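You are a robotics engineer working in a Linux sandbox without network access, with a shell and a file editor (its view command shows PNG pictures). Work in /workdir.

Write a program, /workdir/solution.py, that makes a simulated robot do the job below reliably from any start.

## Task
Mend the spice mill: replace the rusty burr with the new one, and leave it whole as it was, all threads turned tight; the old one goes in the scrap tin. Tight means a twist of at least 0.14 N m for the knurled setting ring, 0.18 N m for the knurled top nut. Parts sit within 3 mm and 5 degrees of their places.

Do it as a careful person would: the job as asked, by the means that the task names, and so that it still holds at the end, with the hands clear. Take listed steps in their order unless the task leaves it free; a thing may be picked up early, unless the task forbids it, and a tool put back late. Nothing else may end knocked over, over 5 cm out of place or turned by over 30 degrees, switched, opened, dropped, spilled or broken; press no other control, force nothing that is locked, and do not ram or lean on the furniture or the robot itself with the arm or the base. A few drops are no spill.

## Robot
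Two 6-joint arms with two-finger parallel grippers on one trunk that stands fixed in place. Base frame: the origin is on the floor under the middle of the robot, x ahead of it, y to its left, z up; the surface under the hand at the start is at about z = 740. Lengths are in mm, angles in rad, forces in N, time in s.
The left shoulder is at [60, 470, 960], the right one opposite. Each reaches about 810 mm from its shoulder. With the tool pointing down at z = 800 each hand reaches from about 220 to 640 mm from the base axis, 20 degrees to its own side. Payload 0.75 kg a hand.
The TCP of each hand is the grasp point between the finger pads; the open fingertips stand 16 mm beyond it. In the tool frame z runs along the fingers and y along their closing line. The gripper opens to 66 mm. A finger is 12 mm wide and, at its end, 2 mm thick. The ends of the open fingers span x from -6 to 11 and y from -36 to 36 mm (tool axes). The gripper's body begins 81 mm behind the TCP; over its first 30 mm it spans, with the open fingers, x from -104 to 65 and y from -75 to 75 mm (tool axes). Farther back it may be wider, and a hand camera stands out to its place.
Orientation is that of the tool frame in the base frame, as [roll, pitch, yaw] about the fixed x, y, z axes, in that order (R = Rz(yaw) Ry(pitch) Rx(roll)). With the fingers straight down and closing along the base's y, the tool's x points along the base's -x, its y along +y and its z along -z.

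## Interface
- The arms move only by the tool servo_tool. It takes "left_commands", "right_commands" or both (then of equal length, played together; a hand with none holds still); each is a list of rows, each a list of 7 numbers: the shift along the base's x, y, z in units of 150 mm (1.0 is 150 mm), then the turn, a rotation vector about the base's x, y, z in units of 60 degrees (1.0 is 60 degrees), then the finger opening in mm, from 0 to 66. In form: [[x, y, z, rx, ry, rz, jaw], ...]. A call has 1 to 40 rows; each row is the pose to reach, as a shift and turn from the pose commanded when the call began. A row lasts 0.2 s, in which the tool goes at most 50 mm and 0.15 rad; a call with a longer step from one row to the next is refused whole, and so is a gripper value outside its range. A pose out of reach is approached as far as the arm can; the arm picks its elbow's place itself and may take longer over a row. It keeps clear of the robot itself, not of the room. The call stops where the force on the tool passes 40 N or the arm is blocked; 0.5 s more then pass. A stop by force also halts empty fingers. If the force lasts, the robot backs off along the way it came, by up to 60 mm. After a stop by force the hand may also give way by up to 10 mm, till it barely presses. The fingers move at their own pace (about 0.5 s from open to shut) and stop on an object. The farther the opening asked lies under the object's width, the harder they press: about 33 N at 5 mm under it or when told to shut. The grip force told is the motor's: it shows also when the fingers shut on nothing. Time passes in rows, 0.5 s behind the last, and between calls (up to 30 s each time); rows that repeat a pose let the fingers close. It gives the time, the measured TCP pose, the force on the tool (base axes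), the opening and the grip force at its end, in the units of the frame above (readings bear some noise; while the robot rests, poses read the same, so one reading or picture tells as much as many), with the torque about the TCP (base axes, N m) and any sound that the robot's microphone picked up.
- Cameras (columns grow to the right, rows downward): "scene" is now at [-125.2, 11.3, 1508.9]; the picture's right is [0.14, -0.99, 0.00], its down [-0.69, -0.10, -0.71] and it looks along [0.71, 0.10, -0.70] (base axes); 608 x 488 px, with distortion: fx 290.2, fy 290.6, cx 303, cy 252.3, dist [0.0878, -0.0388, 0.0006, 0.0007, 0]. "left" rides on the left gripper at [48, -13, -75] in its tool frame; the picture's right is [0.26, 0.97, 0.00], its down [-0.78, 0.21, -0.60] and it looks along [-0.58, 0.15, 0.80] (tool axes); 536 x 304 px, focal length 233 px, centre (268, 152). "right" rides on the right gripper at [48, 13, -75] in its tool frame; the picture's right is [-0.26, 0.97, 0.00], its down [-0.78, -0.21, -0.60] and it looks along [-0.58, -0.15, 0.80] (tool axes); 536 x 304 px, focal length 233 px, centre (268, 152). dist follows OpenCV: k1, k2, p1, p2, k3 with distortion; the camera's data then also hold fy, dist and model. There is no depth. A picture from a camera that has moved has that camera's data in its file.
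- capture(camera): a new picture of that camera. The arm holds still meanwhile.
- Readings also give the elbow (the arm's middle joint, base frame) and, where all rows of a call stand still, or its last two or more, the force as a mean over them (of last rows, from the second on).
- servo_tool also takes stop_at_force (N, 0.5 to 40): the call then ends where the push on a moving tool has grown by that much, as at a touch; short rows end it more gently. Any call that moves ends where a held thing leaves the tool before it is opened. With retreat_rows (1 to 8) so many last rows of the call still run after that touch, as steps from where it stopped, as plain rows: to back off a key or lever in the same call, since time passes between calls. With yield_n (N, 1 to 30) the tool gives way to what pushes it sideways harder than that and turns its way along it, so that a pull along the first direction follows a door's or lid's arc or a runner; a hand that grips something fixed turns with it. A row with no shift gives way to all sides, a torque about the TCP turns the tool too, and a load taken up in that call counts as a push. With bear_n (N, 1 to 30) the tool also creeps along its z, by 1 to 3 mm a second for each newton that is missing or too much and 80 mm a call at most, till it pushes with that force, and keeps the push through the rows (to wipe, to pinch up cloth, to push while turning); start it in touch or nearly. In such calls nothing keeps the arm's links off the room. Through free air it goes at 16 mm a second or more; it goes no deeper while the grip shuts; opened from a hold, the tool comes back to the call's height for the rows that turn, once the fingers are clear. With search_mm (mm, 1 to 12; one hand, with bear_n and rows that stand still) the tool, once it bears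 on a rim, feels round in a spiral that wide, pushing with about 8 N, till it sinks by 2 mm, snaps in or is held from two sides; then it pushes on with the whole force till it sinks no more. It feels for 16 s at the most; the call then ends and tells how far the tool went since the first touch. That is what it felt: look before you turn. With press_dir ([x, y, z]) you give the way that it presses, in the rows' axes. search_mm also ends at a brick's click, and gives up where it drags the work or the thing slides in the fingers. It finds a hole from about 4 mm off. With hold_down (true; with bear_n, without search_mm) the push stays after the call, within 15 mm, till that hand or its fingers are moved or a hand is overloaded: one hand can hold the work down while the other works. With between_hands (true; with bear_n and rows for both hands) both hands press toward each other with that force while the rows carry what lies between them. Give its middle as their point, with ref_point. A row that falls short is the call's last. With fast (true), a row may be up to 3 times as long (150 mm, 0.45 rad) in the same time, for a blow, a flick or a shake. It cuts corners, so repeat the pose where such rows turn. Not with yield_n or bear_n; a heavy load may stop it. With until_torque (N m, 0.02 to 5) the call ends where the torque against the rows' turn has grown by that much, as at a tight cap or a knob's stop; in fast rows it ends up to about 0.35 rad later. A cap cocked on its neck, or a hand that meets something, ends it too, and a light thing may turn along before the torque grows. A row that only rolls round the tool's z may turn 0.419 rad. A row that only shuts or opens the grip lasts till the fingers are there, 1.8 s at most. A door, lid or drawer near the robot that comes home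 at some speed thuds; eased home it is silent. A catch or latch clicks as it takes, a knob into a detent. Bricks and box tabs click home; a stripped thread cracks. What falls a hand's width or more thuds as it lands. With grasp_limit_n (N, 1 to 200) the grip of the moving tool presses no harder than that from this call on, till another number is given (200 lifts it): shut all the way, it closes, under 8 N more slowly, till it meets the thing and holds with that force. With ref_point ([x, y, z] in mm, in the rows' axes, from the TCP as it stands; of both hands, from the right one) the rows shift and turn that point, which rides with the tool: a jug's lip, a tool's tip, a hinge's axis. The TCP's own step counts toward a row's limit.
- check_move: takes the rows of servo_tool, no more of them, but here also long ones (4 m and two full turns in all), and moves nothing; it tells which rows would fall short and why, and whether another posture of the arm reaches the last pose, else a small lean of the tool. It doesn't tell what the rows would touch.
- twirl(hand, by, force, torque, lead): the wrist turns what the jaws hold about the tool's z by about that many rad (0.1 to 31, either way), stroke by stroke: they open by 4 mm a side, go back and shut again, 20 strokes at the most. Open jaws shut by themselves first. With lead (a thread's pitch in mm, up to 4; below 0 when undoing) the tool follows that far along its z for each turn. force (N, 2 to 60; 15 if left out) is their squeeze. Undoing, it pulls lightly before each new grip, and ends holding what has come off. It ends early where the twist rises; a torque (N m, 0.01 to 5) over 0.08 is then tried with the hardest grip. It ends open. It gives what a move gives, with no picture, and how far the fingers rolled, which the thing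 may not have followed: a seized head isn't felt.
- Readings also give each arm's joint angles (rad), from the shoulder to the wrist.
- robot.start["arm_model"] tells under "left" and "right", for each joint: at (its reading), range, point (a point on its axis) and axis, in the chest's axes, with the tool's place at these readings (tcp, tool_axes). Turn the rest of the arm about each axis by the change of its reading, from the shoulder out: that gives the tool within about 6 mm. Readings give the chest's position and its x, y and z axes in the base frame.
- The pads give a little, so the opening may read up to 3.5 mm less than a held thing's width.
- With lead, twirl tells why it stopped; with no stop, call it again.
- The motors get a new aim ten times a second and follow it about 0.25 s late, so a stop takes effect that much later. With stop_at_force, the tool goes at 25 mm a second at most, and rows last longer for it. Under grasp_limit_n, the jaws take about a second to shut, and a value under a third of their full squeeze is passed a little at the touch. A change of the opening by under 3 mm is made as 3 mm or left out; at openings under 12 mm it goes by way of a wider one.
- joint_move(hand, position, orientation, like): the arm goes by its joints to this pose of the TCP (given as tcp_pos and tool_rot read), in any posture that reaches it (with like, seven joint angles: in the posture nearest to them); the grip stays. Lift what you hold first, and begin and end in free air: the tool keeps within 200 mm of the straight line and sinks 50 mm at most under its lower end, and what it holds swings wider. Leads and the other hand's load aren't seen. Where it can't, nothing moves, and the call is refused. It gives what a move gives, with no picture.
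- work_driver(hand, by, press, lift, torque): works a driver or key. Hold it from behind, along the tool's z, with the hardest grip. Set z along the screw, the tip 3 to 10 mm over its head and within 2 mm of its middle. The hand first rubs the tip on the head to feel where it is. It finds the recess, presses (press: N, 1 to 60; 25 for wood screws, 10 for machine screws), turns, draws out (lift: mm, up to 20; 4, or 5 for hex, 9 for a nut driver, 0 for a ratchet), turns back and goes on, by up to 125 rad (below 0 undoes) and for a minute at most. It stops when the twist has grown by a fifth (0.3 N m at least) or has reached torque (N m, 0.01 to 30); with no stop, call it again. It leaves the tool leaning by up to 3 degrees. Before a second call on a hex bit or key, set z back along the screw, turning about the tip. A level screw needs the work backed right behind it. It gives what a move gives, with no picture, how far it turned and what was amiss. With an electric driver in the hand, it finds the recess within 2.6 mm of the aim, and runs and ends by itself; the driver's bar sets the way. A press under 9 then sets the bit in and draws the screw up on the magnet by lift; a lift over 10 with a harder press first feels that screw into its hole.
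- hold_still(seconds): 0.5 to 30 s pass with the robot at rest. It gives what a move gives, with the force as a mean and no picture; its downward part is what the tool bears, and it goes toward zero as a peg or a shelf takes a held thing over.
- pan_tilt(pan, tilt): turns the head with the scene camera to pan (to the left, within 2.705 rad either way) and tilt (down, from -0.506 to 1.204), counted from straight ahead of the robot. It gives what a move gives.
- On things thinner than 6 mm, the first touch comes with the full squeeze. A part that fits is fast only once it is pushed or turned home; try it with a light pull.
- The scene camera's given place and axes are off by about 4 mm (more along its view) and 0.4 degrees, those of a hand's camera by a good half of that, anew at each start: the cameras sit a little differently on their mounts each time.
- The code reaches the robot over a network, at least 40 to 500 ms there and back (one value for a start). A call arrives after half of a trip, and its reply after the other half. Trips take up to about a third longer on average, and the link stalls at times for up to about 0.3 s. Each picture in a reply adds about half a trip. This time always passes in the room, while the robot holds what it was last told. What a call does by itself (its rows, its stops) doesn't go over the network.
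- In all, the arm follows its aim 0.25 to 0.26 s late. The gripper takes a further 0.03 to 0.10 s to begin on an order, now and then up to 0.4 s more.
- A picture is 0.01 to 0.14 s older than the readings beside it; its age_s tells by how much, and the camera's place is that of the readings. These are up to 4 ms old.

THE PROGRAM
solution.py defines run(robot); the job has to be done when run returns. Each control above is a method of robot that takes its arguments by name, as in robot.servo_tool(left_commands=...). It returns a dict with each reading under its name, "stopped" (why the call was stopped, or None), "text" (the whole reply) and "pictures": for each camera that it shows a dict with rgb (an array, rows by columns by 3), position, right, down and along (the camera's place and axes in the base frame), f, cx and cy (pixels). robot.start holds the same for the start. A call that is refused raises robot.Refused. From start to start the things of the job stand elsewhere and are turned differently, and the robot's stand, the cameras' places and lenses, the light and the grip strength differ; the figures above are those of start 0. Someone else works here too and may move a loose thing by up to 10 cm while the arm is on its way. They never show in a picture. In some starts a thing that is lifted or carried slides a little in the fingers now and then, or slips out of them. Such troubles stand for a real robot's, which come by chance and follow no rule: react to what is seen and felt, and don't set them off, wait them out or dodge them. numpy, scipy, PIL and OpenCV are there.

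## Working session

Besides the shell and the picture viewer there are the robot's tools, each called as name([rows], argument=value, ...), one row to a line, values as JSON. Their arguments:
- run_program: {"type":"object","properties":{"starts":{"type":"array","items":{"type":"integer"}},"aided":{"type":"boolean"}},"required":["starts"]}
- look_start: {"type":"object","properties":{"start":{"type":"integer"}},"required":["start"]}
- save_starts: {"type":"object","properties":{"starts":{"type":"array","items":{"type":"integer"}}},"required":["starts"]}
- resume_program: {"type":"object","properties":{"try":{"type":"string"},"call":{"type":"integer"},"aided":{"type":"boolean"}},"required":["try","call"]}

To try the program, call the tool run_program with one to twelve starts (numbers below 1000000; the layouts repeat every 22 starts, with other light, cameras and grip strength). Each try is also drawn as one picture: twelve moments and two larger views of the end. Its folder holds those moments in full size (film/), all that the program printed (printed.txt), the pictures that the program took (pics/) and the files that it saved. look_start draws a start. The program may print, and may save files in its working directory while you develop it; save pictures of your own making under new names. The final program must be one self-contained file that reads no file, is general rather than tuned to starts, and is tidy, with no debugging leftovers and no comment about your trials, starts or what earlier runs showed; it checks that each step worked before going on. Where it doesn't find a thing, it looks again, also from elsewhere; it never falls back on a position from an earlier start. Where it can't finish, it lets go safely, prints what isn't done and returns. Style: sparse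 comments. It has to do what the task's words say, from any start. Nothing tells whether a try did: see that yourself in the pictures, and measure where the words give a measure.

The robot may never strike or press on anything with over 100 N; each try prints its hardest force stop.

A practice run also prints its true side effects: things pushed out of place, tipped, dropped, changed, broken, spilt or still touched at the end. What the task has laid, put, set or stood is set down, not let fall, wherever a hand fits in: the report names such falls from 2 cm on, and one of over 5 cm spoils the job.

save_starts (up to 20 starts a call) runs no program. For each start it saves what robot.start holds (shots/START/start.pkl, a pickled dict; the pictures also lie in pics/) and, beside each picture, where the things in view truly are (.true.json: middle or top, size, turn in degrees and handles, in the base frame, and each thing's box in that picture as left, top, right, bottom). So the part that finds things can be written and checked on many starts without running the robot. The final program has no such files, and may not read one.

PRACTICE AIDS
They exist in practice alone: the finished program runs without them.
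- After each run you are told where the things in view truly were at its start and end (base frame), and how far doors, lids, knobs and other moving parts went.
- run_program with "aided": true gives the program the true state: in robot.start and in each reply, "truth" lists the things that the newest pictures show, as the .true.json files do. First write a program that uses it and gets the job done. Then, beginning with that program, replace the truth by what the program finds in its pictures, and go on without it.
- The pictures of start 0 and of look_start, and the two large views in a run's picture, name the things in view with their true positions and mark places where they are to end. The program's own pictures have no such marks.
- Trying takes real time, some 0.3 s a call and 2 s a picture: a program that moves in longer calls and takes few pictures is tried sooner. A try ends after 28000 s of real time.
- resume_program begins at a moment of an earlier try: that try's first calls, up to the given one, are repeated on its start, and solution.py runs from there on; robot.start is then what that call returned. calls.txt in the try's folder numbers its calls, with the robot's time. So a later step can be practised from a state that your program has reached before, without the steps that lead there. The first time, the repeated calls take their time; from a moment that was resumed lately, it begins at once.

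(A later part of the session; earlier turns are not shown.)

```bash
cd /workdir; ls runs/003_start1 runs/003_start1/*/; cat runs/003_start1/calls.txt; head -c 5000 runs/003_start1/printed.txt | tail -c 3000
```

```text
runs/003_start1:
calls.txt
film
film.png
pics
printed.txt
solution.py

runs/003_start1/film/:
00_0s.png
01_0s.png
02_0s.png
03_8s.png
04_8s.png
05_13s.png
06_13s.png
07_21s.png
08_21s.png
09_21s.png
10_21s.png
11_26s.png

runs/003_start1/pics/:
000_left.json
000_left.png
000_right.json
000_right.png
000_scene.json
000_scene.png
001_scene.json
001_scene.png
005_left.json
005_left.png
007_left.json
007_left.png
009_left.json
009_left.png
012_left.json
012_left.png
014_left.json
014_left.png
016_left.json
016_left.png
018_left.json
018_left.png
021_scene.json
021_scene.png
023_right.json
023_right.png
025_right.json
025_right.png
1 0.1 s capture
2 2.4 s servo_tool
3 7.7 s servo_tool
4 7.8 s capture
5 9.4 s servo_tool
6 9.5 s capture
7 11.1 s servo_tool
8 11.3 s capture
9 13.2 s servo_tool
10 13.3 s capture
11 14.3 s servo_tool
12 14.5 s capture
13 15.8 s servo_tool
14 15.9 s capture
15 17.8 s servo_tool
16 17.9 s capture
17 21.2 s servo_tool
18 21.4 s capture
19 24.1 s servo_tool
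20 24.2 s capture
21 25.5 s servo_tool
22 25.6 s capture
[0.5, 1.7, 0.8]
right_torque: [-0.04, 0.05, -0.02]
right_opening: 66.0
right_finger_force: 0.1
right_joint angles: [0.559, -0.124, 0.0, 1.744, 0.009, 1.529, 0.56]
right_elbow: [78.2, -458.1, 1264.9]
right joints allow a turn about the tool's z of: [2.443, -3.491]
chest position: [-0.1, 0.1, 960.1]
chest axes: [[1.0, 0.0, 0.0], [0.0, 1.0, 0.0], [0.0, 0.0, 1.0]]
head pan, tilt: [0.012, 0.702] []
left [ 477.   97. 1060.] time: 7.7
left_tcp_pos: [476.9, 100.1, 1054.7]
left_tool_rot: [3.11, 0.511, 3.128]
left_ft_force: [-2.4, 3.5, -1.2]
left_torque: [-0.04, 0.0, -0.04]
left_opening: 66.0
left_finger_force: 0.1
left_joint angles: [0.866, 0.49, 0.0, 0.972, -0.408, 1.367, 0.88]
left_elbow: [185.9, 322.0, 1195.9]
right_tcp_pos: [330.5, -299.2, 1050.8]
right_tool_rot: [3.138, -0.009, 3.14]
right_ft_force: [0.8, 0.8, 0.8]
right_torque: [0.01, 0.01, -0.03]
right_opening: 66.0
right_finger_force: 0.0
right_joint angles: [0.559, -0.127, 0.0, 1.745, 0.009, 1.527, 0.559]
right_elbow: [78.0, -459.0, 1265.0]
left joints allow a turn about the tool's z of: [3.84, -2.094]
chest position: [-0.1, 0.1, 960.1]
chest axes: [[1.0, 0.0, 0.0], [0.0, 1.0, 0.0], [0.0, 0.0, 1.0]]
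head pan, tilt: [0.012, 0.702] []
left [ 537.   37. 1020.] time: 9.4
left_tcp_pos: [519.8, 48.2, 1027.9]
left_tool_rot: [3.133, 0.527, -3.141]
left_ft_force: [-1.3, 1.4, 0.2]
left_torque: [-0.02, -0.01, 0.03]
left_opening: 66.0
left_finger_force: 0.1
left_joint angles: [0.867, 0.922, 0.0, 0.288, -0.4, 1.58, 0.792]
left_elbow: [238.0, 259.9, 1093.9]
left hand out of reach, approached as far as the arm can: row 4 (row 4: the arm is stretched; short by 23.0 mm and 0.0 rad)
right_tcp_pos: [330.4, -299.3, 1050.8]
right_tool_rot: [3.136, -0.009, 3.14]
right_ft_force: [1.4, 1.5, 0.6]
right_torque: [-0.01, 0.02, -0.04]
right_opening: 66.0
right_finger_force: 0.0
right_joint angles: [0.559, -0.127, 0.0, 1.747, 0.009, 1.527, 0.559]
right_elbow: [78.0, -459.0, 1265.0]
left joints allow a turn about the tool's z of: [3.84, -2.269]
chest position: [-0.1, 0.1, 960.1]
chest axes: [[1.0, 0.0, 0.0], [0.0, 1.0, 0.0], [0.0, 0.0, 1.0]]
head pan, tilt: [0.012, 0.702] []
left [ 537.  157. 1020.] time: 11.1
left_tcp_pos: [538.6, 156.1, 1013.2]
left_tool_rot: [3.134, 0.511, -3.14]
left_ft_force: [2.2, -2.9, 0.1]
left_torque: [-0.01, 0.02, 0.02]
left_opening: 66.0
left_finger_force: 0.1
left_joint angles: [0.693, 0.494, 0.0, 1.105, -0.354, 1.162, 0.773]
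left_elbow: [210.2, 346.0, 1195.9]
right_tcp_pos: [330.3, -299.3, 1050.8]
right_tool_rot: [3.136, -0.009, 3.14]
right_ft_force: [1.1, 0.7, 0.8]
right_torque: [-0.01, -0.03, 0.0]
right_opening: 66.0
right_finger_force: 0.0
right_joint angles: [0.557, -0.127, 0.0, 1.747, 0.009, 1.527, 0.559]
right_elbow: [78.0, -459.0, 1265.0]
left joints allow a turn about the tool's z of: [3.84, -2.269]
chest position: [-0.1, 0.1, 960.1]
chest axes: [[1.0, 0.0, 0.0], [0.0, 1.0, 0.0], [0.0, 0.0, 1.0]]
head pan, tilt: [0.012, 0.702] []
left [ 457.   97. 1000.] time: 13.2
left_tcp_pos: [458.7, 10
```

View /workdir/runs/003_start1/film.png

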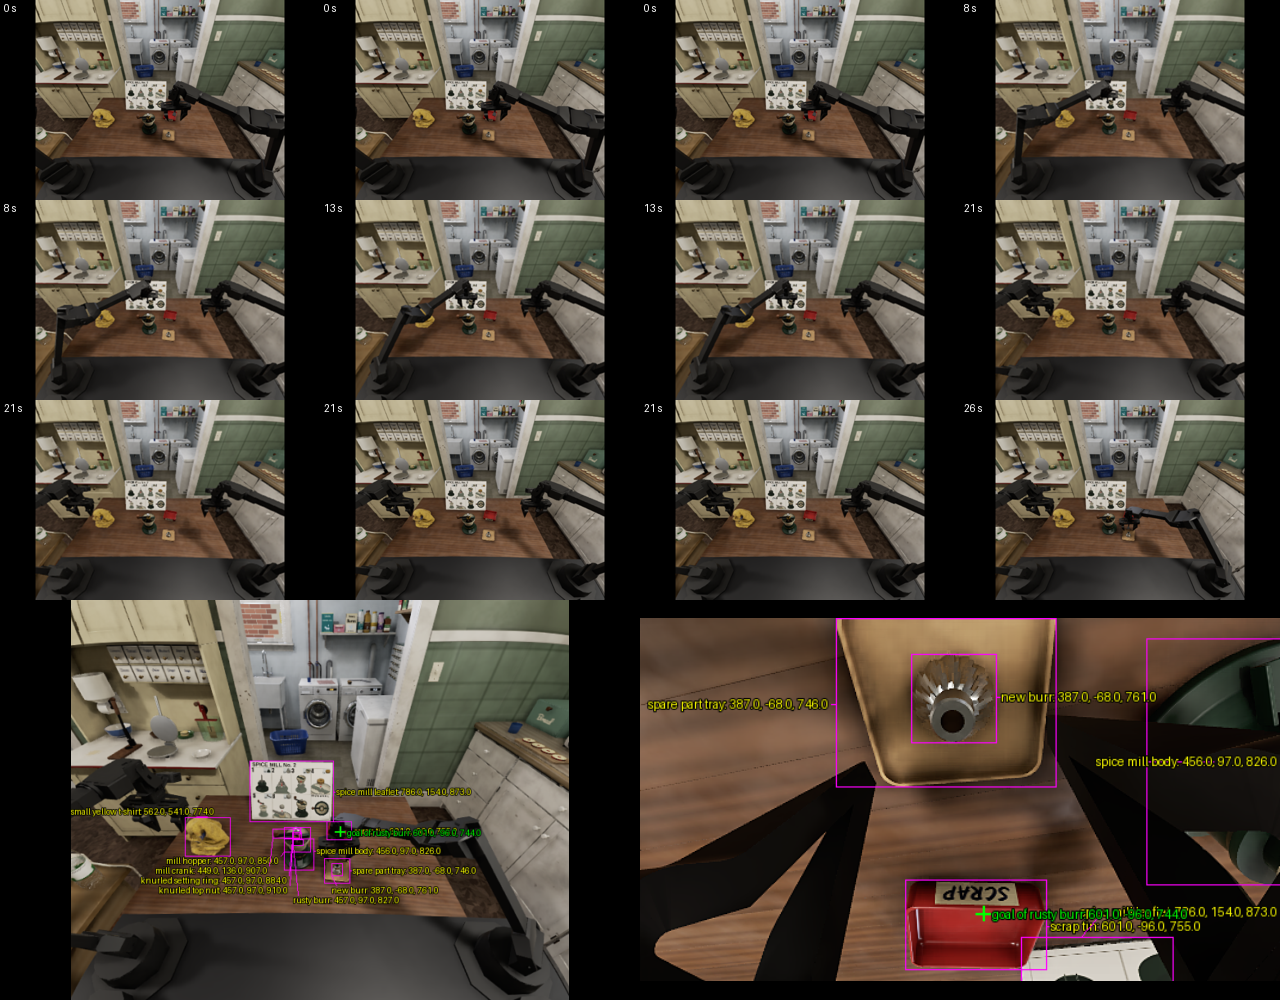

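```bash
cd /workdir; cat > mont.py <<'EOF'
import sys,cv2,numpy as np
def mont(files,out,cols=2,scale=1.7,rot=True,gamma=1.0):
    ims=[]
    for f in files:
        im=cv2.imread(f)
        if rot and 'scene' not in f: im=im[::-1,::-1]
        im=cv2.resize(im,None,fx=scale,fy=scale,interpolation=cv2.INTER_CUBIC)
        if gamma!=1: im=(255*(im/255.)**gamma).astype(np.uint8)
        cv2.putText(im,f.split('/')[-1],(4,16),0,0.5,(0,255,255),1)
        ims.append(im)
    h=max(i.shape[0] for i in ims); w=max(i.shape[1] for i in ims)
    ims=[np.pad(i,((0,h-i.shape[0]),(0,w-i.shape[1]),(0,0))) for i in ims]
    while len(ims)%cols: ims.append(ims[0]*0)
    cv2.imwrite(out,np.vstack([np.hstack(ims[i:i+cols]) for i in range(0,len(ims),cols)]))
if __name__=='__main__':
    import argparse
    a=argparse.ArgumentParser(); a.add_argument('f',nargs='+'); a.add_argument('-o',default='tmp/m.png'); a.add_argument('-c',type=int,default=2); a.add_argument('-s',type=float,default=1.7); a.add_argument('-g',type=float,default=1.0); a.add_argument('-n',action='store_true')
    a=a.parse_args(); mont(a.f,a.o,a.c,a.s,not a.n,a.g)
EOF
P=runs/003_start1/pics; python3 mont.py $P/007_left.png $P/009_left.png -c 1 -s 3 -o tmp/m1.png;  python3 mont.py $P/012_left.png $P/014_left.png $P/016_left.png $P/018_left.png $P/023_right.png $P/025_right.png -g 0.7
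```

```text
(no output)
```

View /workdir/tmp/m1.png

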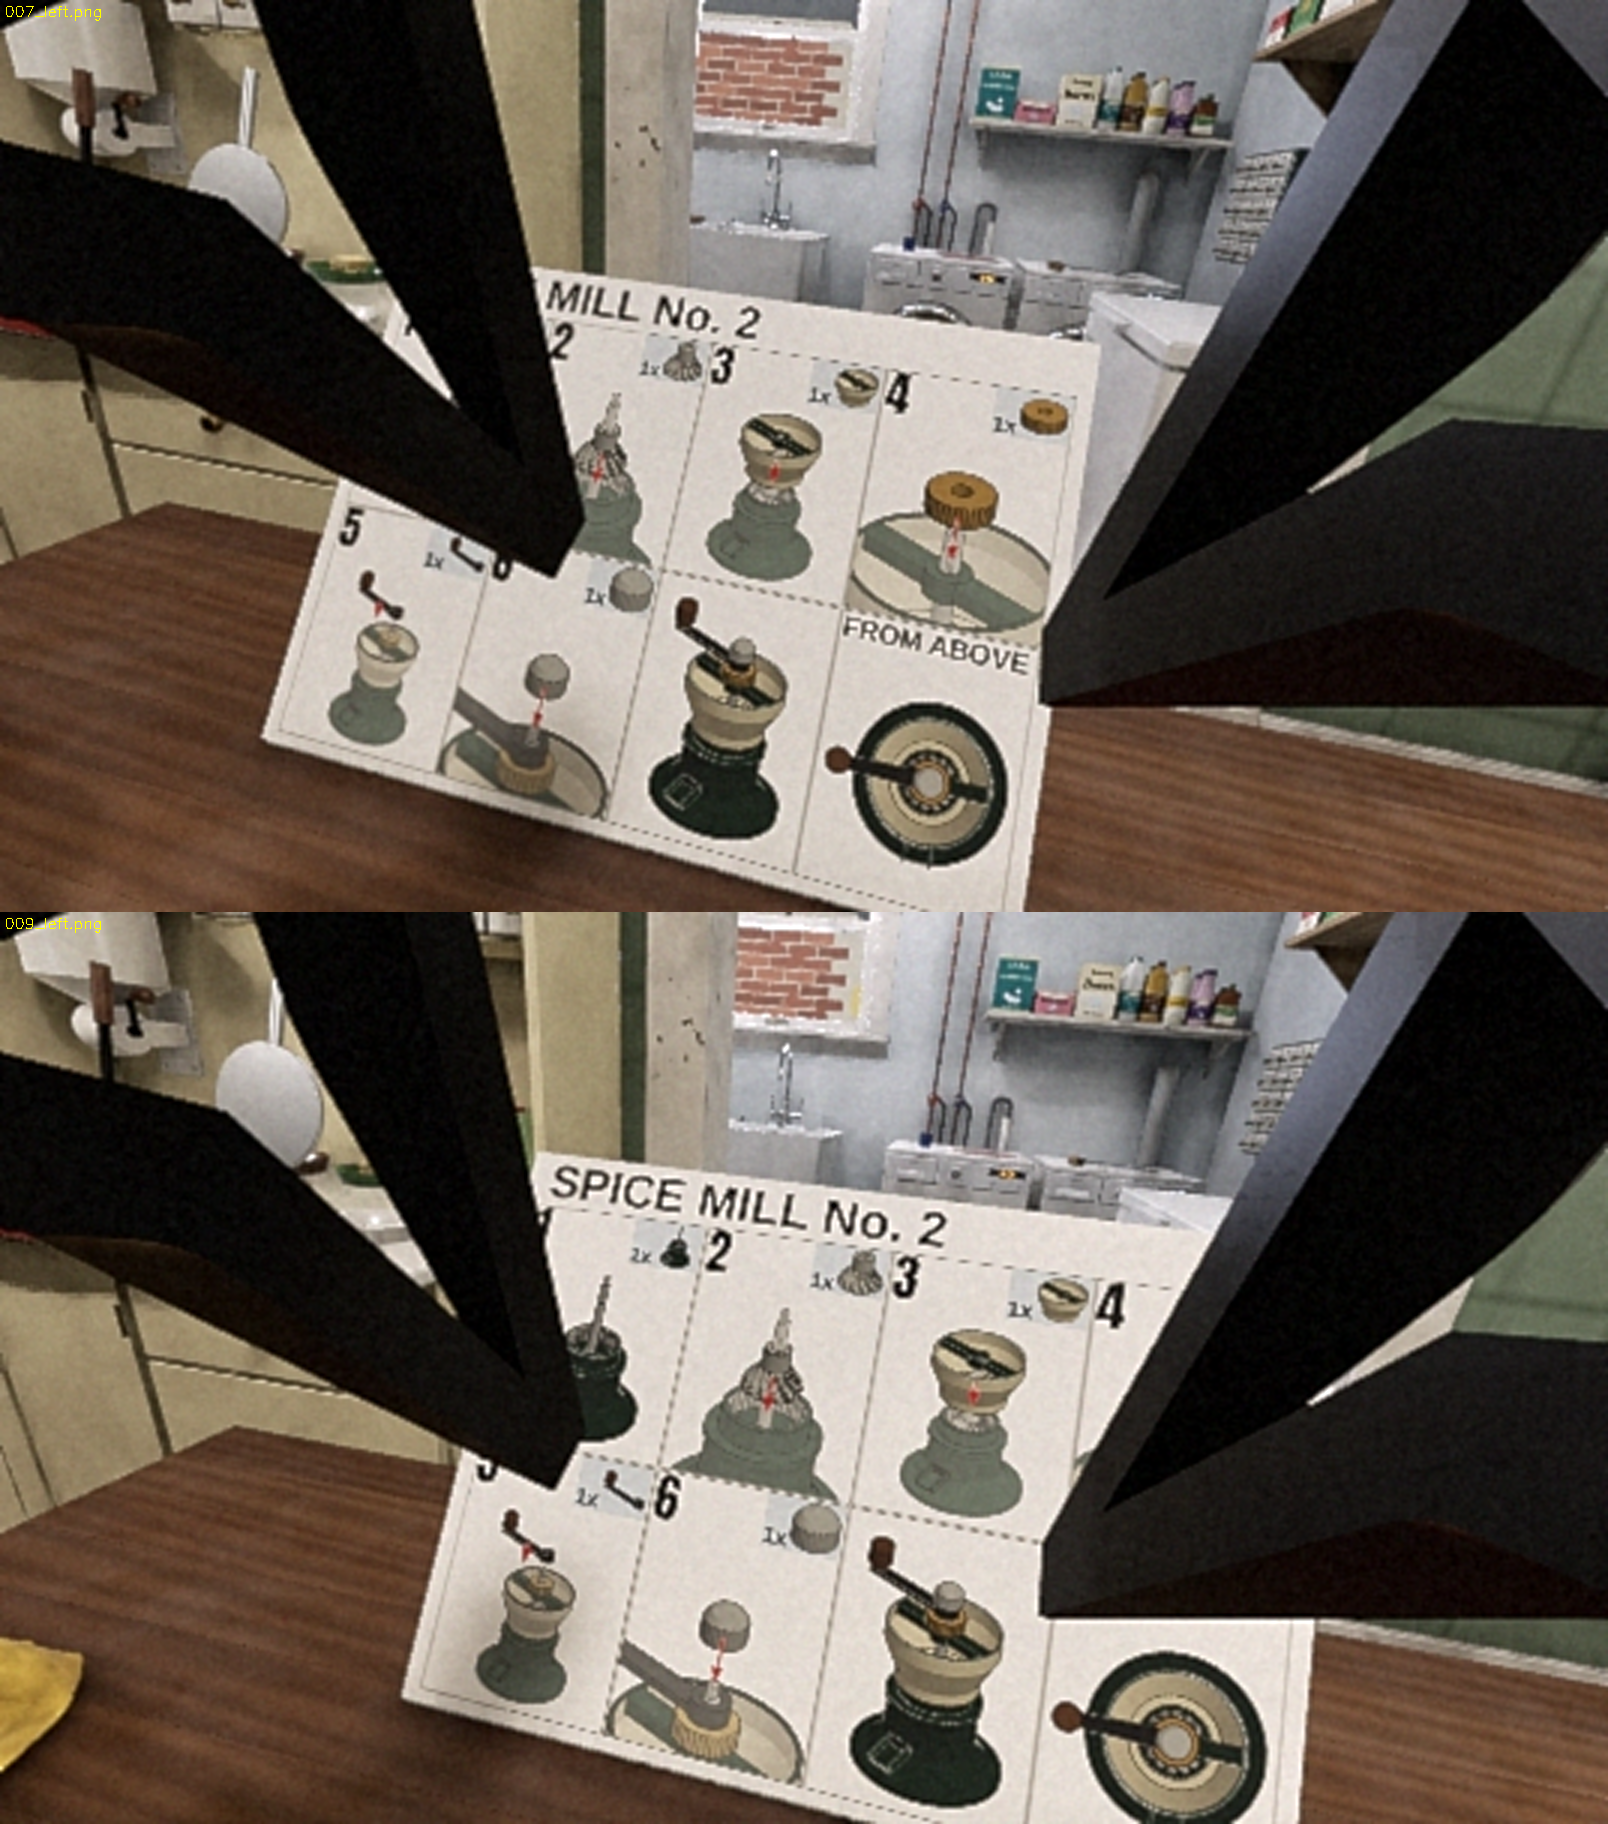

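View /workdir/tmp/m.png

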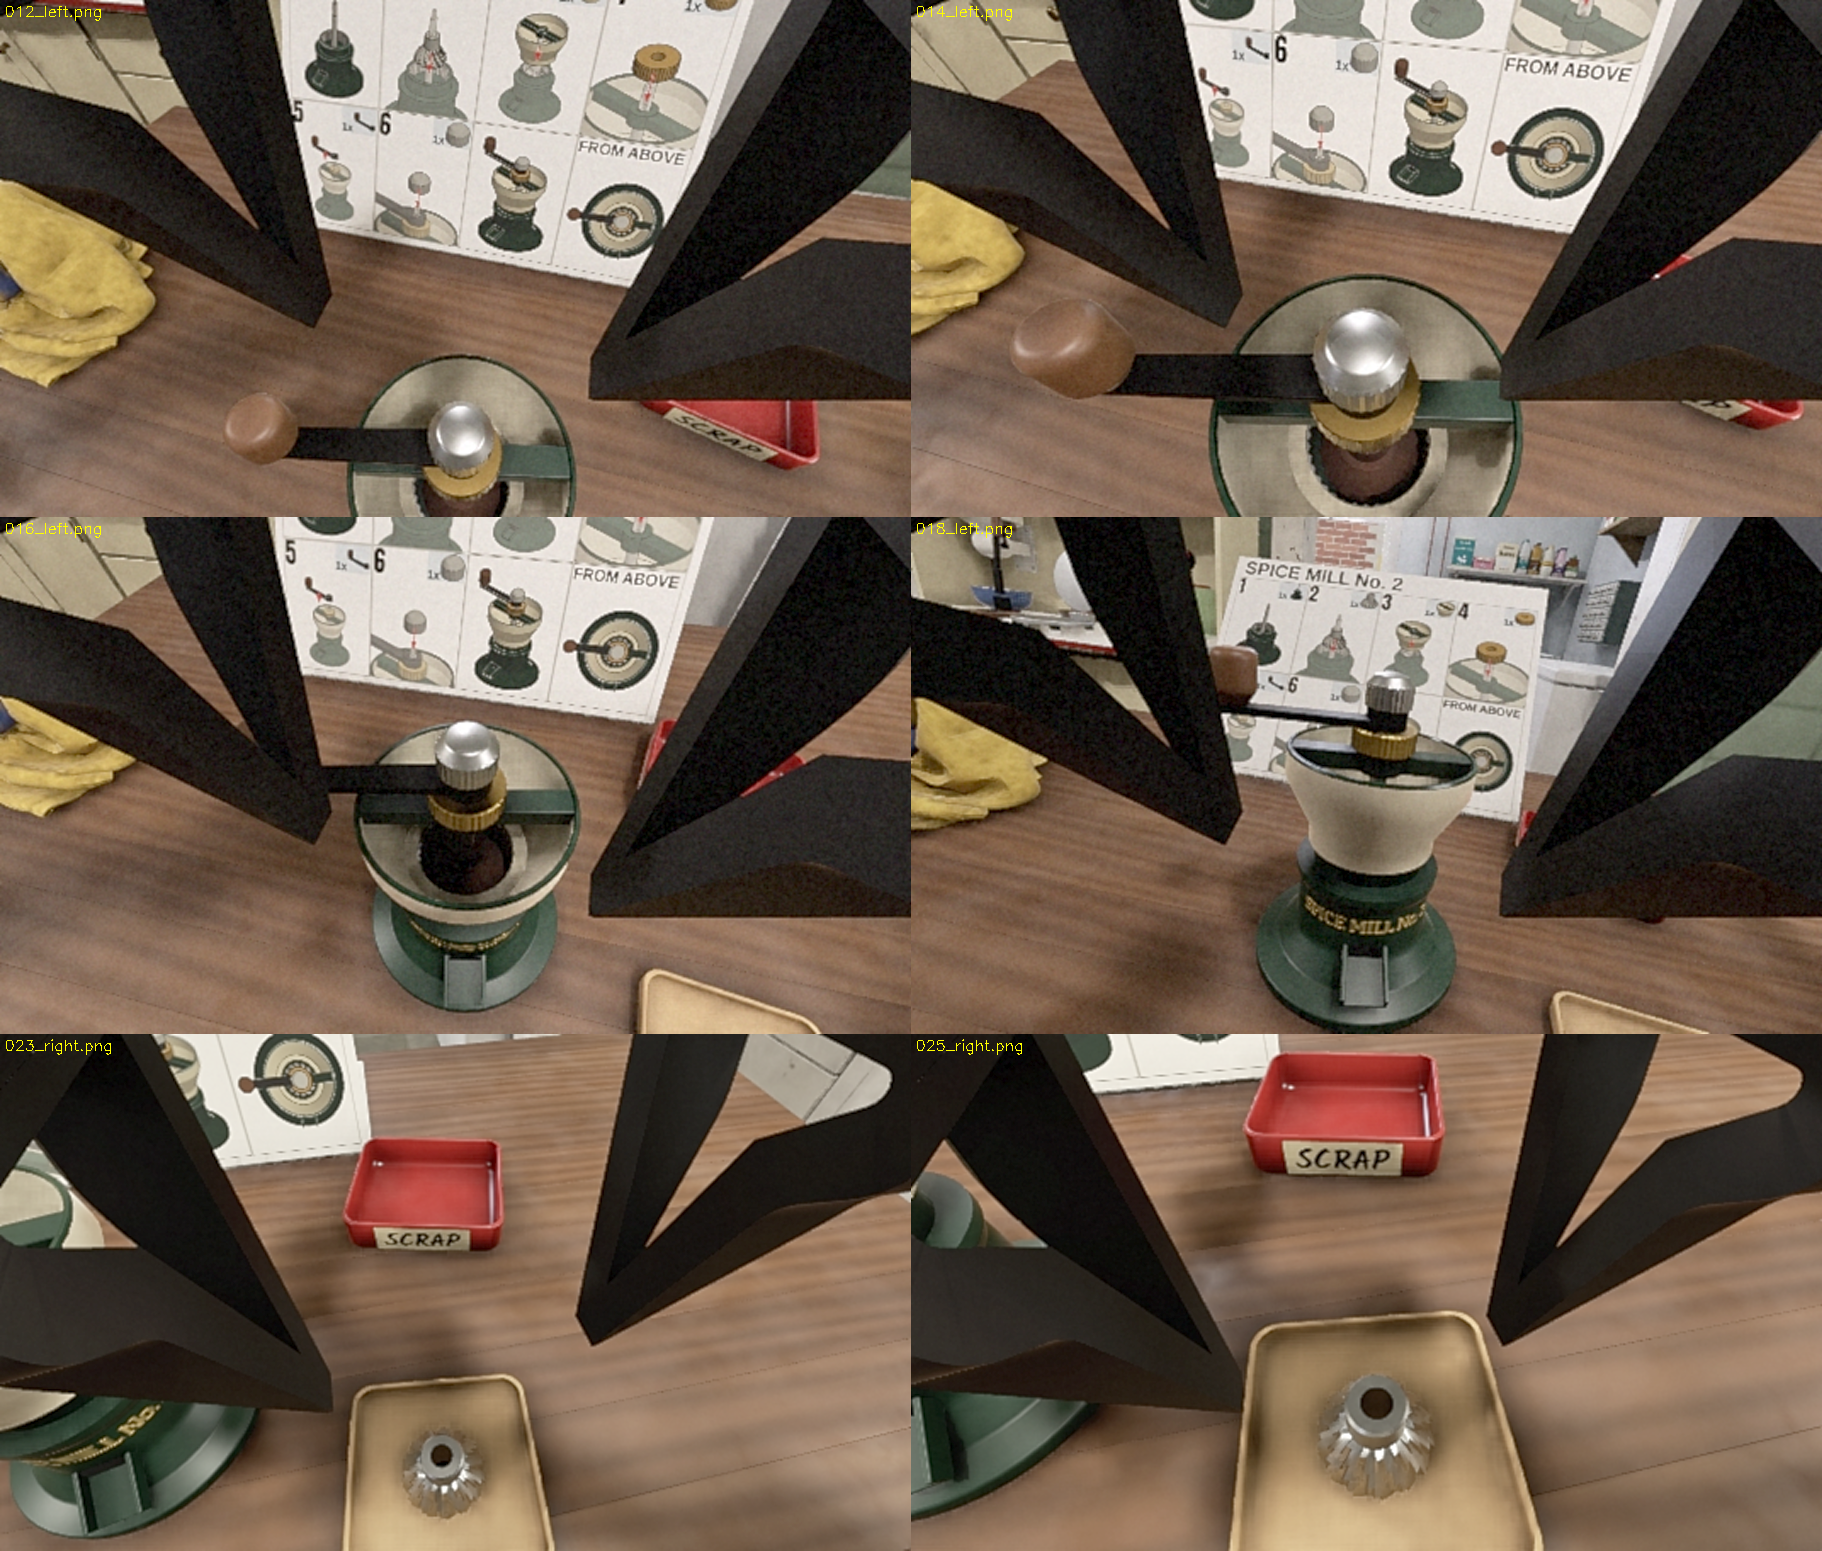

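```bash
cd /workdir; cat > dev.py <<'EOF'
import json,pickle,numpy as np,cv2,glob,os
from scipy.spatial.transform import Rotation as Rot
np.set_printoptions(precision=2,suppress=True,linewidth=160)
def loadpic(f):
    f=f.replace('.png','')
    j=json.load(open(f+'.json')) if os.path.exists(f+'.json') else {}
    j['rgb']=cv2.imread(f+'.png')[...,::-1].copy()
    return j
def camR(p): 
    M=np.array([p['right'],p['down'],p['along']]).T
    u,s,v=np.linalg.svd(M); return u@v
def proj(p,X,R=None,t=None):
    R=camR(p) if R is None else R; t=np.array(p['position']) if t is None else t
    Y=(np.atleast_2d(X)-t)@R
    return np.c_[Y[:,0]/Y[:,2]*p['f']+p['cx'],Y[:,1]/Y[:,2]*p['f']+p['cy']]
def circ(c,r,z,n=90):
    a=np.linspace(0,2*np.pi,n,endpoint=False); return np.c_[c[0]+r*np.cos(a),c[1]+r*np.sin(a),np.full(n,z)]
def show(p,ptsets,S=3,g=0.7):
    im=cv2.resize((255*(p['rgb'][...,::-1]/255.)**g).astype(np.uint8),None,fx=S,fy=S,interpolation=cv2.INTER_CUBIC)
    cols=[(0,255,0),(255,0,255),(255,255,0),(0,0,255),(0,255,255),(255,128,0)]
    for i,P in enumerate(ptsets):
        for u in P:
            if np.all(np.abs(u)<5000): cv2.circle(im,(int((u[0]+.5)*S),int((u[1]+.5)*S)),1,cols[i%6],-1)
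    return im
def truth0(s):
    T={}
    for c in ['scene','left','right']:
        for th in json.load(open(f'shots/{s%22}/pics/000_{c}.true.json'))['things']: T[th['name']]=th
    return T
EOF
python3 -c "
from dev import *
for s in range(22):
    T=truth0(s); m=np.array(T['mill hopper']['centre'][:2]); b=np.array(T['new burr']['centre'][:2]); t=T['scrap tin']; t=np.array(t.get('top',t.get('centre'))[:2])
    L=np.array([60,470]);R=np.array([60,-470]); n=np.linalg.norm
    print(s,'mill L %.0f zmax %.0f R %.0f | burr L %.0f R %.0f | tin R %.0f'%(n(m-L),760+np.sqrt(605.6**2-n(m-L)**2),n(m-R),n(b-L),n(b-R),n(t-R)), T.get('small yellow t-shirt',{}).get('centre'))
ims=[]
for f in ['012','014','016','018']:
    p=loadpic(f'runs/003_start1/pics/{f}_left'); c=[457,97]
    ims.append(show(p,[proj(p,circ(c,r,z)) for r,z in [(66,742),(52,877),(18,890),(13,918)]],S=2)[::-1,::-1][:,200:900])
cv2.imwrite('tmp/m.png',np.vstack([np.hstack(ims[:2]),np.hstack(ims[2:])]))
"
```

```text
0 mill L 506 zmax 1093 R 844 | burr L 610 R 595 | tin R 677 None
1 mill L 545 zmax 1025 R 692 | burr L 630 R 518 | tin R 658 [562.0, 541.0, 774.0]
2 mill L 544 zmax 1026 R 853 | burr L 603 R 554 | tin R 667 None
3 mill L 541 zmax 1032 R 696 | burr L 673 R 540 | tin R 706 None
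4 mill L 565 zmax 977 R 732 | burr L 760 R 535 | tin R 686 None
5 mill L 522 zmax 1068 R 659 | burr L 698 R 528 | tin R 658 None
6 mill L 532 zmax 1049 R 779 | burr L 701 R 566 | tin R 683 None
7 mill L 556 zmax 1000 R 597 | burr L 724 R 477 | tin R 611 None
8 mill L 554 zmax 1005 R 787 | burr L 634 R 539 | tin R 641 None
9 mill L 540 zmax 1033 R 717 | burr L 736 R 506 | tin R 692 None
10 mill L 520 zmax 1070 R 721 | burr L 767 R 516 | tin R 708 None
11 mill L 524 zmax 1064 R 712 | burr L 643 R 588 | tin R 641 None
12 mill L 542 zmax 1029 R 638 | burr L 763 R 493 | tin R 641 None
13 mill L 520 zmax 1070 R 768 | burr L 677 R 542 | tin R 639 None
14 mill L 564 zmax 980 R 667 | burr L 696 R 472 | tin R 610 None
15 mill L 556 zmax 999 R 735 | burr L 769 R 534 | tin R 698 None
16 mill L 574 zmax 954 R 591 | burr L 714 R 477 | tin R 594 None
17 mill L 503 zmax 1097 R 783 | burr L 688 R 538 | tin R 631 None
18 mill L 511 zmax 1085 R 843 | burr L 645 R 590 | tin R 676 None
19 mill L 527 zmax 1059 R 759 | burr L 664 R 487 | tin R 670 None
20 mill L 564 zmax 982 R 676 | burr L 715 R 500 | tin R 663 None
21 mill L 561 zmax 989 R 680 | burr L 755 R 521 | tin R 673 None
```

View /workdir/tmp/m.png

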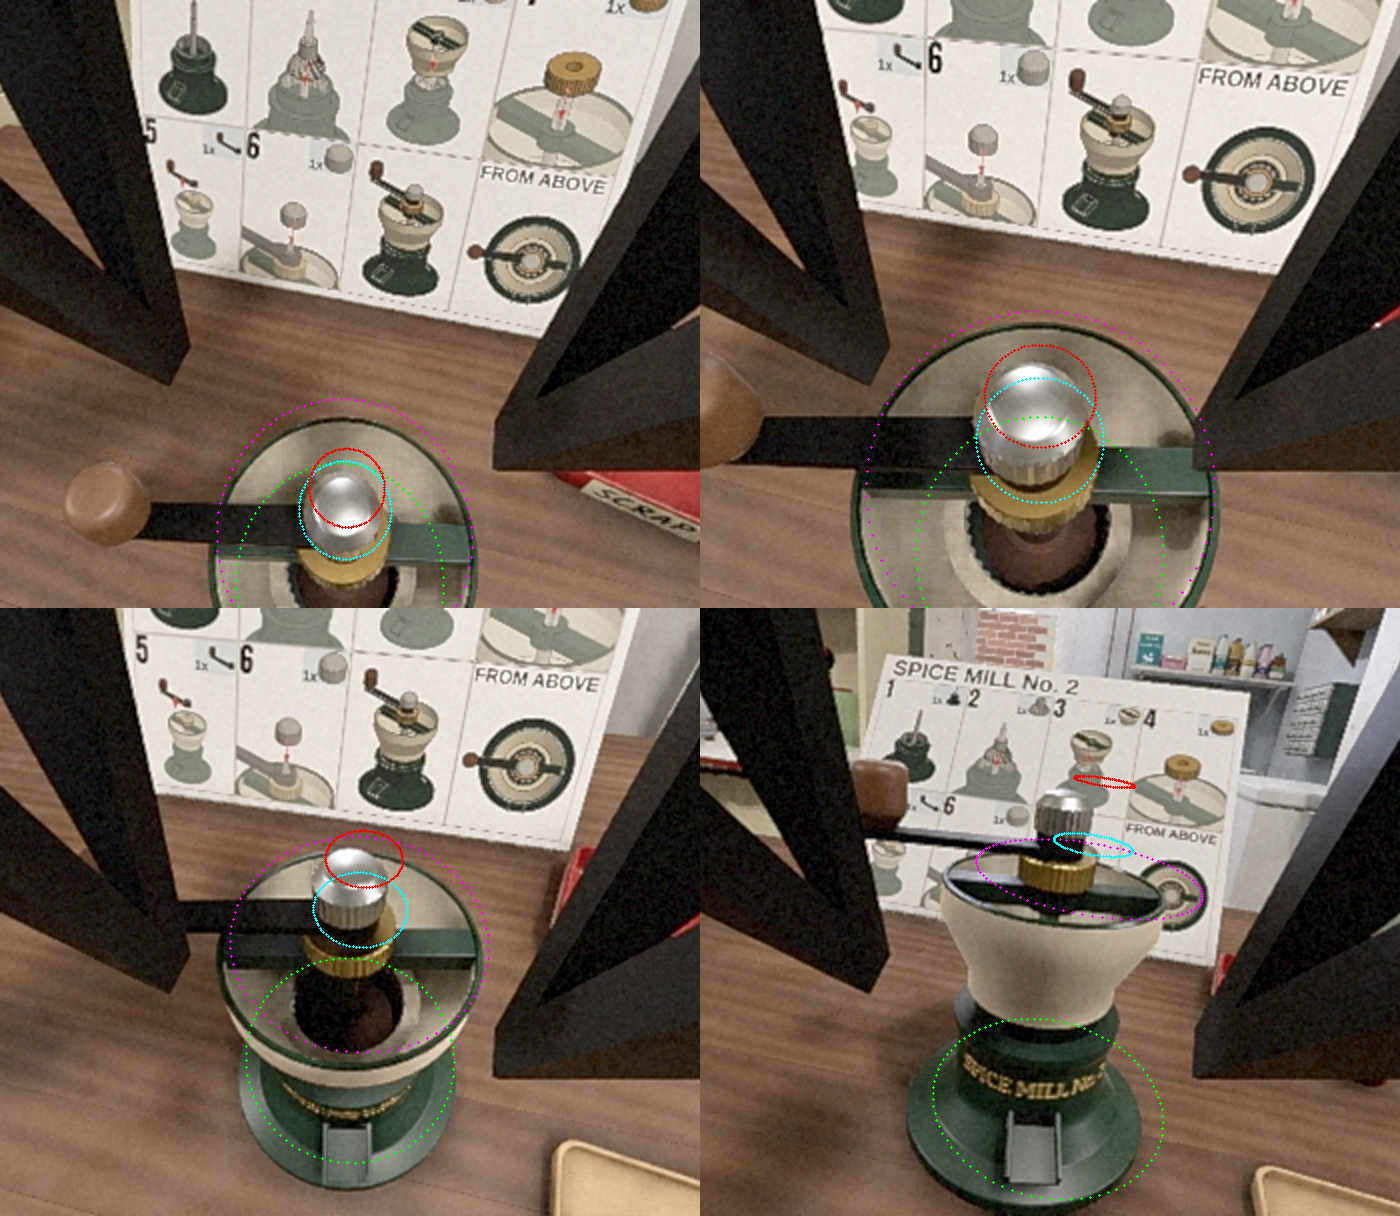

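```bash
cd /workdir; cat > lab.py <<'EOF'
import numpy as np, cv2, pickle
from scipy.spatial.transform import Rotation as Rot
np.set_printoptions(precision=2,suppress=True,linewidth=200)
DOWN = Rot.from_matrix(np.diag([-1., 1, -1]))
def RZ(d): return Rot.from_euler('z', d, degrees=True)
def RY(d): return Rot.from_euler('y', d, degrees=True)
def RX(d): return Rot.from_euler('x', d, degrees=True)
class Lab:
    def __init__(s, robot):
        s.robot=robot; s.r=robot.start; s.log=[]; s.cmd={h:s.pose(h) for h in ('left','right')}; s.jaw={h:66 for h in s.cmd}
        s.T={t['name']:t for t in robot.start.get('truth',[])}
        s.model=robot.start.get('arm_model')
    def pose(s,h): return np.array(s.r[h+'_tcp_pos']), Rot.from_euler('xyz', s.r[h+'_tool_rot'])
    def rec(s,kind,r,**kw):
        if 'left_tcp_pos' in r: s.r=r
        s.log.append(dict(kind=kind,r=r,cmd={h:(c[0].copy(),c[1].as_matrix()) for h,c in s.cmd.items()},**kw)); return r
    def move(s,h,p,R=None,jaw=None,hold=0,v=30,**kw):
        p0,R0=s.cmd[h]; R=R0 if R is None else R; p=np.array(p,float)
        if jaw is not None: s.jaw[h]=jaw
        d=p-p0; w=(R*R0.inv()).as_rotvec()
        n=min(int(max(np.linalg.norm(d)/v, np.linalg.norm(w)/0.1))+1,40-hold)
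        rows=[list(d*(i+1)/n/150)+list(w*(i+1)/n/np.radians(60))+[s.jaw[h]] for i in range(n)]
        rows+=[rows[-1]]*hold
        r=s.robot.servo_tool(**{h+'_commands':rows},**kw)
        s.cmd[h]=(p,R); s.rec('move',r,h=h)
        if r['stopped'] or 'out of reach' in r['text']:
            print('  !',r['stopped'],[l for l in r['text'].split('\n') if 'reach' in l]); s.cmd[h]=s.pose(h)
        return r
    def cap(s,c,tag=''):
        r=s.robot.capture(camera=c); s.log.append(dict(kind='cap',cam=c,pic=r['pictures'][c],r={k:v for k,v in s.r.items() if k!='pictures'},truth=r.get('truth'),tag=tag)); return r['pictures'][c]
    def st(s,h,tag=''):
        p,R=s.pose(h); c=s.cmd[h]; r=s.r
        print(tag,'t %.1f'%r['time'],'p',p,'e',p-c[0],'er',np.degrees((R*c[1].inv()).as_rotvec()),'F',np.array(r[h+'_ft_force']),'T',np.array(r[h+'_torque']),'o',r[h+'_opening'],r[h+'_finger_force'],'q',r[h+'_joint angles'])
    def extra(s):
        for l in s.r['text'].split('\n'):
            if not any(l.startswith(k) for k in ('time','left_','right_','chest','head pan')): print('    >',l)
    def save(s): pickle.dump(dict(log=s.log,T=s.T,model=s.model),open('log.pkl','wb'))
EOF
cat > solution.py <<'EOF'
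import sys; sys.path.insert(0,'/workdir')
from lab import *
def run(robot):
    L=Lab(robot); m=np.array(L.T['mill hopper']['centre'])
    L.move('right',[330,-300,1050],DOWN)
    p=np.array([m[0],m[1],965.])
    L.move('left',p+[0,0,40],DOWN); L.st('left')
    L.move('left',p,DOWN); L.st('left')
    for i in range(3):
        L.move('left',p,DOWN,hold=2); L.st('left','hold')
    for ax in range(3):
        for k in [1,2,3,4,5,6,5,4,3,2,1,0]:
            L.move('left',p+np.eye(3)[ax]*k); L.st('left',f'ax{ax} {k}')
    for k in [1,2,3,2,1,0]:
        L.move('left',p,RY(k)*DOWN); L.st('left',f'ry {k}')
    for k in [1,2,3,2,1,0]:
        L.move('left',p,RX(k)*DOWN); L.st('left',f'rx {k}')
    for k in [1,2,3,2,1,0]:
        L.move('left',p,RZ(k)*DOWN); L.st('left',f'rz {k}')
    rng=np.random.default_rng(0)
    L.move('left',p+[0,0,30],DOWN)
    for yaw in [0,-40,-80,-120,-160,-120,-60,0,40,80,100,50,0]:
        R=RZ(yaw)*DOWN
        for back,z in [(0,965),(60,975)]:
            q=np.array([m[0],m[1],z])+R.apply([back,0,0])
            L.move('left',q,R,hold=1); L.cap('left')
    for i in range(40):
        q=np.array([rng.uniform(300,400),rng.uniform(60,400),rng.uniform(960,1020)])
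        yaw=np.degrees(np.arctan2(m[1]-q[1],m[0]-q[0]))+rng.uniform(-10,10)
        R=RZ(yaw)*RY(rng.uniform(-20,10))*RX(rng.uniform(-10,10))*DOWN
        L.move('left',q,R,hold=1); L.cap('left')
    L.move('left',[300,300,980],DOWN)
    for q in [[300,300,850],[300,300,790],[350,320,790],[280,200,790],[280,200,860],[260,100,860],[260,100,800],[260,250,880]]:
        yaw=np.degrees(np.arctan2(m[1]-q[1],m[0]-q[0]))
        L.move('left',q,RZ(yaw)*DOWN,hold=1); L.cap('left')
    L.move('left',[300,450,1000],DOWN)
    L.cap('scene')
    L.save()
EOF
```

```text
(no output)
```

run_program(starts=[1], aided=true)

```text
start 1: the program ran to its end; ended at 229 s after 212 calls; force stops 0; side effects: none; picture: runs/004_start1/film.png
truly, at the start (base frame, mm): spice mill body middle [456.0, 97.0, 826.0], turned -78.0 degrees; new burr middle [387.0, -68.0, 761.0], turned -97.0 degrees; mill hopper middle [457.0, 97.0, 850.0], turned -78.0 degrees; mill crank middle [449.0, 136.0, 907.0], turned -78.0 degrees; knurled setting ring middle [457.0, 97.0, 884.0], turned -78.0 degrees; knurled top nut middle [457.0, 97.0, 910.0], turned -78.0 degrees; rusty burr middle [457.0, 97.0, 827.0], turned -78.0 degrees; scrap tin top [601.0, -96.0, 744.0], turned -104.0 degrees; spare part tray middle [387.0, -68.0, 746.0], turned -97.0 degrees; small yellow t-shirt middle [562.0, 541.0, 774.0], its own corners (two of the hem, then the upper outer ends) [[562.0, 472.0, 742.0], [562.0, 529.0, 741.0], [656.0, 570.0, 741.0], [480.0, 482.0, 745.0]], the middle of its top edge [567.0, 632.0, 741.0], 21% lying open
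truly, at the end (base frame, mm): spice mill body middle [456.0, 97.0, 826.0], turned -78.0 degrees; new burr middle [387.0, -68.0, 761.0], turned -97.0 degrees; mill hopper middle [457.0, 97.0, 850.0], turned -78.0 degrees; mill crank middle [449.0, 136.0, 907.0], turned -78.0 degrees; knurled setting ring middle [457.0, 97.0, 884.0], turned -78.0 degrees; knurled top nut middle [457.0, 97.0, 910.0], turned -78.0 degrees; rusty burr middle [457.0, 97.0, 827.0], turned -78.0 degrees; scrap tin top [601.0, -96.0, 744.0], turned -104.0 degrees; small yellow t-shirt middle [562.0, 541.0, 774.0], its own corners (two of the hem, then the upper outer ends) [[562.0, 472.0, 742.0], [562.0, 529.0, 741.0], [656.0, 570.0, 741.0], [480.0, 482.0, 745.0]], the middle of its top edge [567.0, 632.0, 741.0], 21% lying open; spare part tray middle [387.0, -68.0, 746.0], turned -97.0 degrees
.7] er [2.13 0.81 0.31] F [-2.6  2.2 -1.6] T [-0.01 -0.01 -0.02] o 66.0 0.1 q [0.757, 0.777, 0.0, 0.717, -0.028, 1.695, 0.757]
rx 2 t 49.4 p [457.7 101.6 961.4] e [ 0.7  4.6 -3.6] er [1.7  0.29 0.2 ] F [-3.4  3.3 -1.3] T [-0.03 -0.03 -0.06] o 66.0 0.1 q [0.763, 0.78, 0.0, 0.691, -0.042, 1.719, 0.759]
rx 3 t 50.2 p [457.8 101.4 961.9] e [ 0.8  4.4 -3.1] er [1.62 0.52 0.2 ] F [-3.9  3.8 -1.4] T [-0.03  0.02 -0.04] o 66.0 0.1 q [0.766, 0.801, 0.0, 0.654, -0.052, 1.751, 0.761]
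rx 2 t 51.2 p [458.7  99.7 955.4] e [ 1.7  2.7 -9.6] er [2.22 0.29 0.26] F [ 2.2 -2.9  1.1] T [ 0.03 -0.01 -0.02] o 66.0 0.0 q [0.766, 0.799, 0.0, 0.675, -0.049, 1.723, 0.764]
rx 1 t 52.0 p [456.6  97.6 950.7] e [ -0.4   0.6 -14.3] er [2.81 1.04 0.18] F [ 3.3 -4.4  1.3] T [ 0.03  0.03 -0.01] o 66.0 0.0 q [0.766, 0.799, 0.0, 0.693, -0.035, 1.709, 0.764]
rx 0 t 53.0 p [455.3  94.9 951.3] e [ -1.7  -2.1 -13.7] er [ 2.5   0.8  -0.04] F [ 3.6 -4.   0.1] T [0.01 0.03 0.05] o 66.0 0.0 q [0.766, 0.782, 0.0, 0.723, -0.021, 1.677, 0.764]
rz 1 t 53.8 p [454.5  96.2 951.5] e [ -2.5  -0.8 -13.5] er [ 2.71  1.12 -0.65] F [ 0.1  0.8 -0.6] T [-0.01 -0.05  0.  ] o 66.0 0.1 q [0.766, 0.782, 0.0, 0.723, -0.021, 1.684, 0.771]
rz 2 t 54.6 p [455.5  95.1 951.4] e [ -1.5  -1.9 -13.6] er [ 2.36  0.76 -0.72] F [ 3.5 -4.   1.4] T [ 0.    0.02 -0.02] o 66.0 0.1 q [0.766, 0.78, 0.0, 0.724, -0.021, 1.676, 0.787]
rz 3 t 55.5 p [454.8  95.9 951.4] e [ -2.2  -1.1 -13.6] er [ 2.51  1.03 -0.81] F [ 1.8 -2.5 -0.6] T [ 0.   -0.03  0.01] o 66.0 0.1 q [0.766, 0.78, 0.0, 0.726, -0.021, 1.679, 0.801]
rz 2 t 56.5 p [454.8  96.1 951.6] e [ -2.2  -0.9 -13.4] er [2.52 1.01 0.19] F [ 3.8 -3.6  1. ] T [0.   0.02 0.02] o 66.0 0.1 q [0.766, 0.778, 0.0, 0.728, -0.021, 1.679, 0.801]
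rz 1 t 57.4 p [454.7  96.2 951.5] e [ -2.3  -0.8 -13.5] er [2.54 0.97 0.16] F [ 3.6 -3.3 -0.3] T [-0.01  0.    0.05] o 66.0 0.0 q [0.766, 0.778, 0.0, 0.728, -0.021, 1.679, 0.784]
rz 0 t 58.2 p [454.8  96.1 950.5] e [ -2.2  -0.9 -14.5] er [2.5  0.92 0.07] F [ 5.5 -3.6  0.9] T [-0.03  0.03  0.03] o 66.0 0.2 q [0.766, 0.777, 0.0, 0.737, -0.019, 1.672, 0.764]
  ! None ['left hand out of reach, approached as far as the arm can: row 3 (row 3: the arm is stretched; short by 15.0 mm and 0.0 rad)']
  ! None ['left hand out of reach, approached as far as the arm can: row 2 (row 2: the arm is stretched; short by 8.0 mm and 0.0 rad)']
  ! None ['left hand out of reach, approached as far as the arm can: row 2 (row 2: the arm is stretched; short by 12.0 mm and 0.0 rad)']
```

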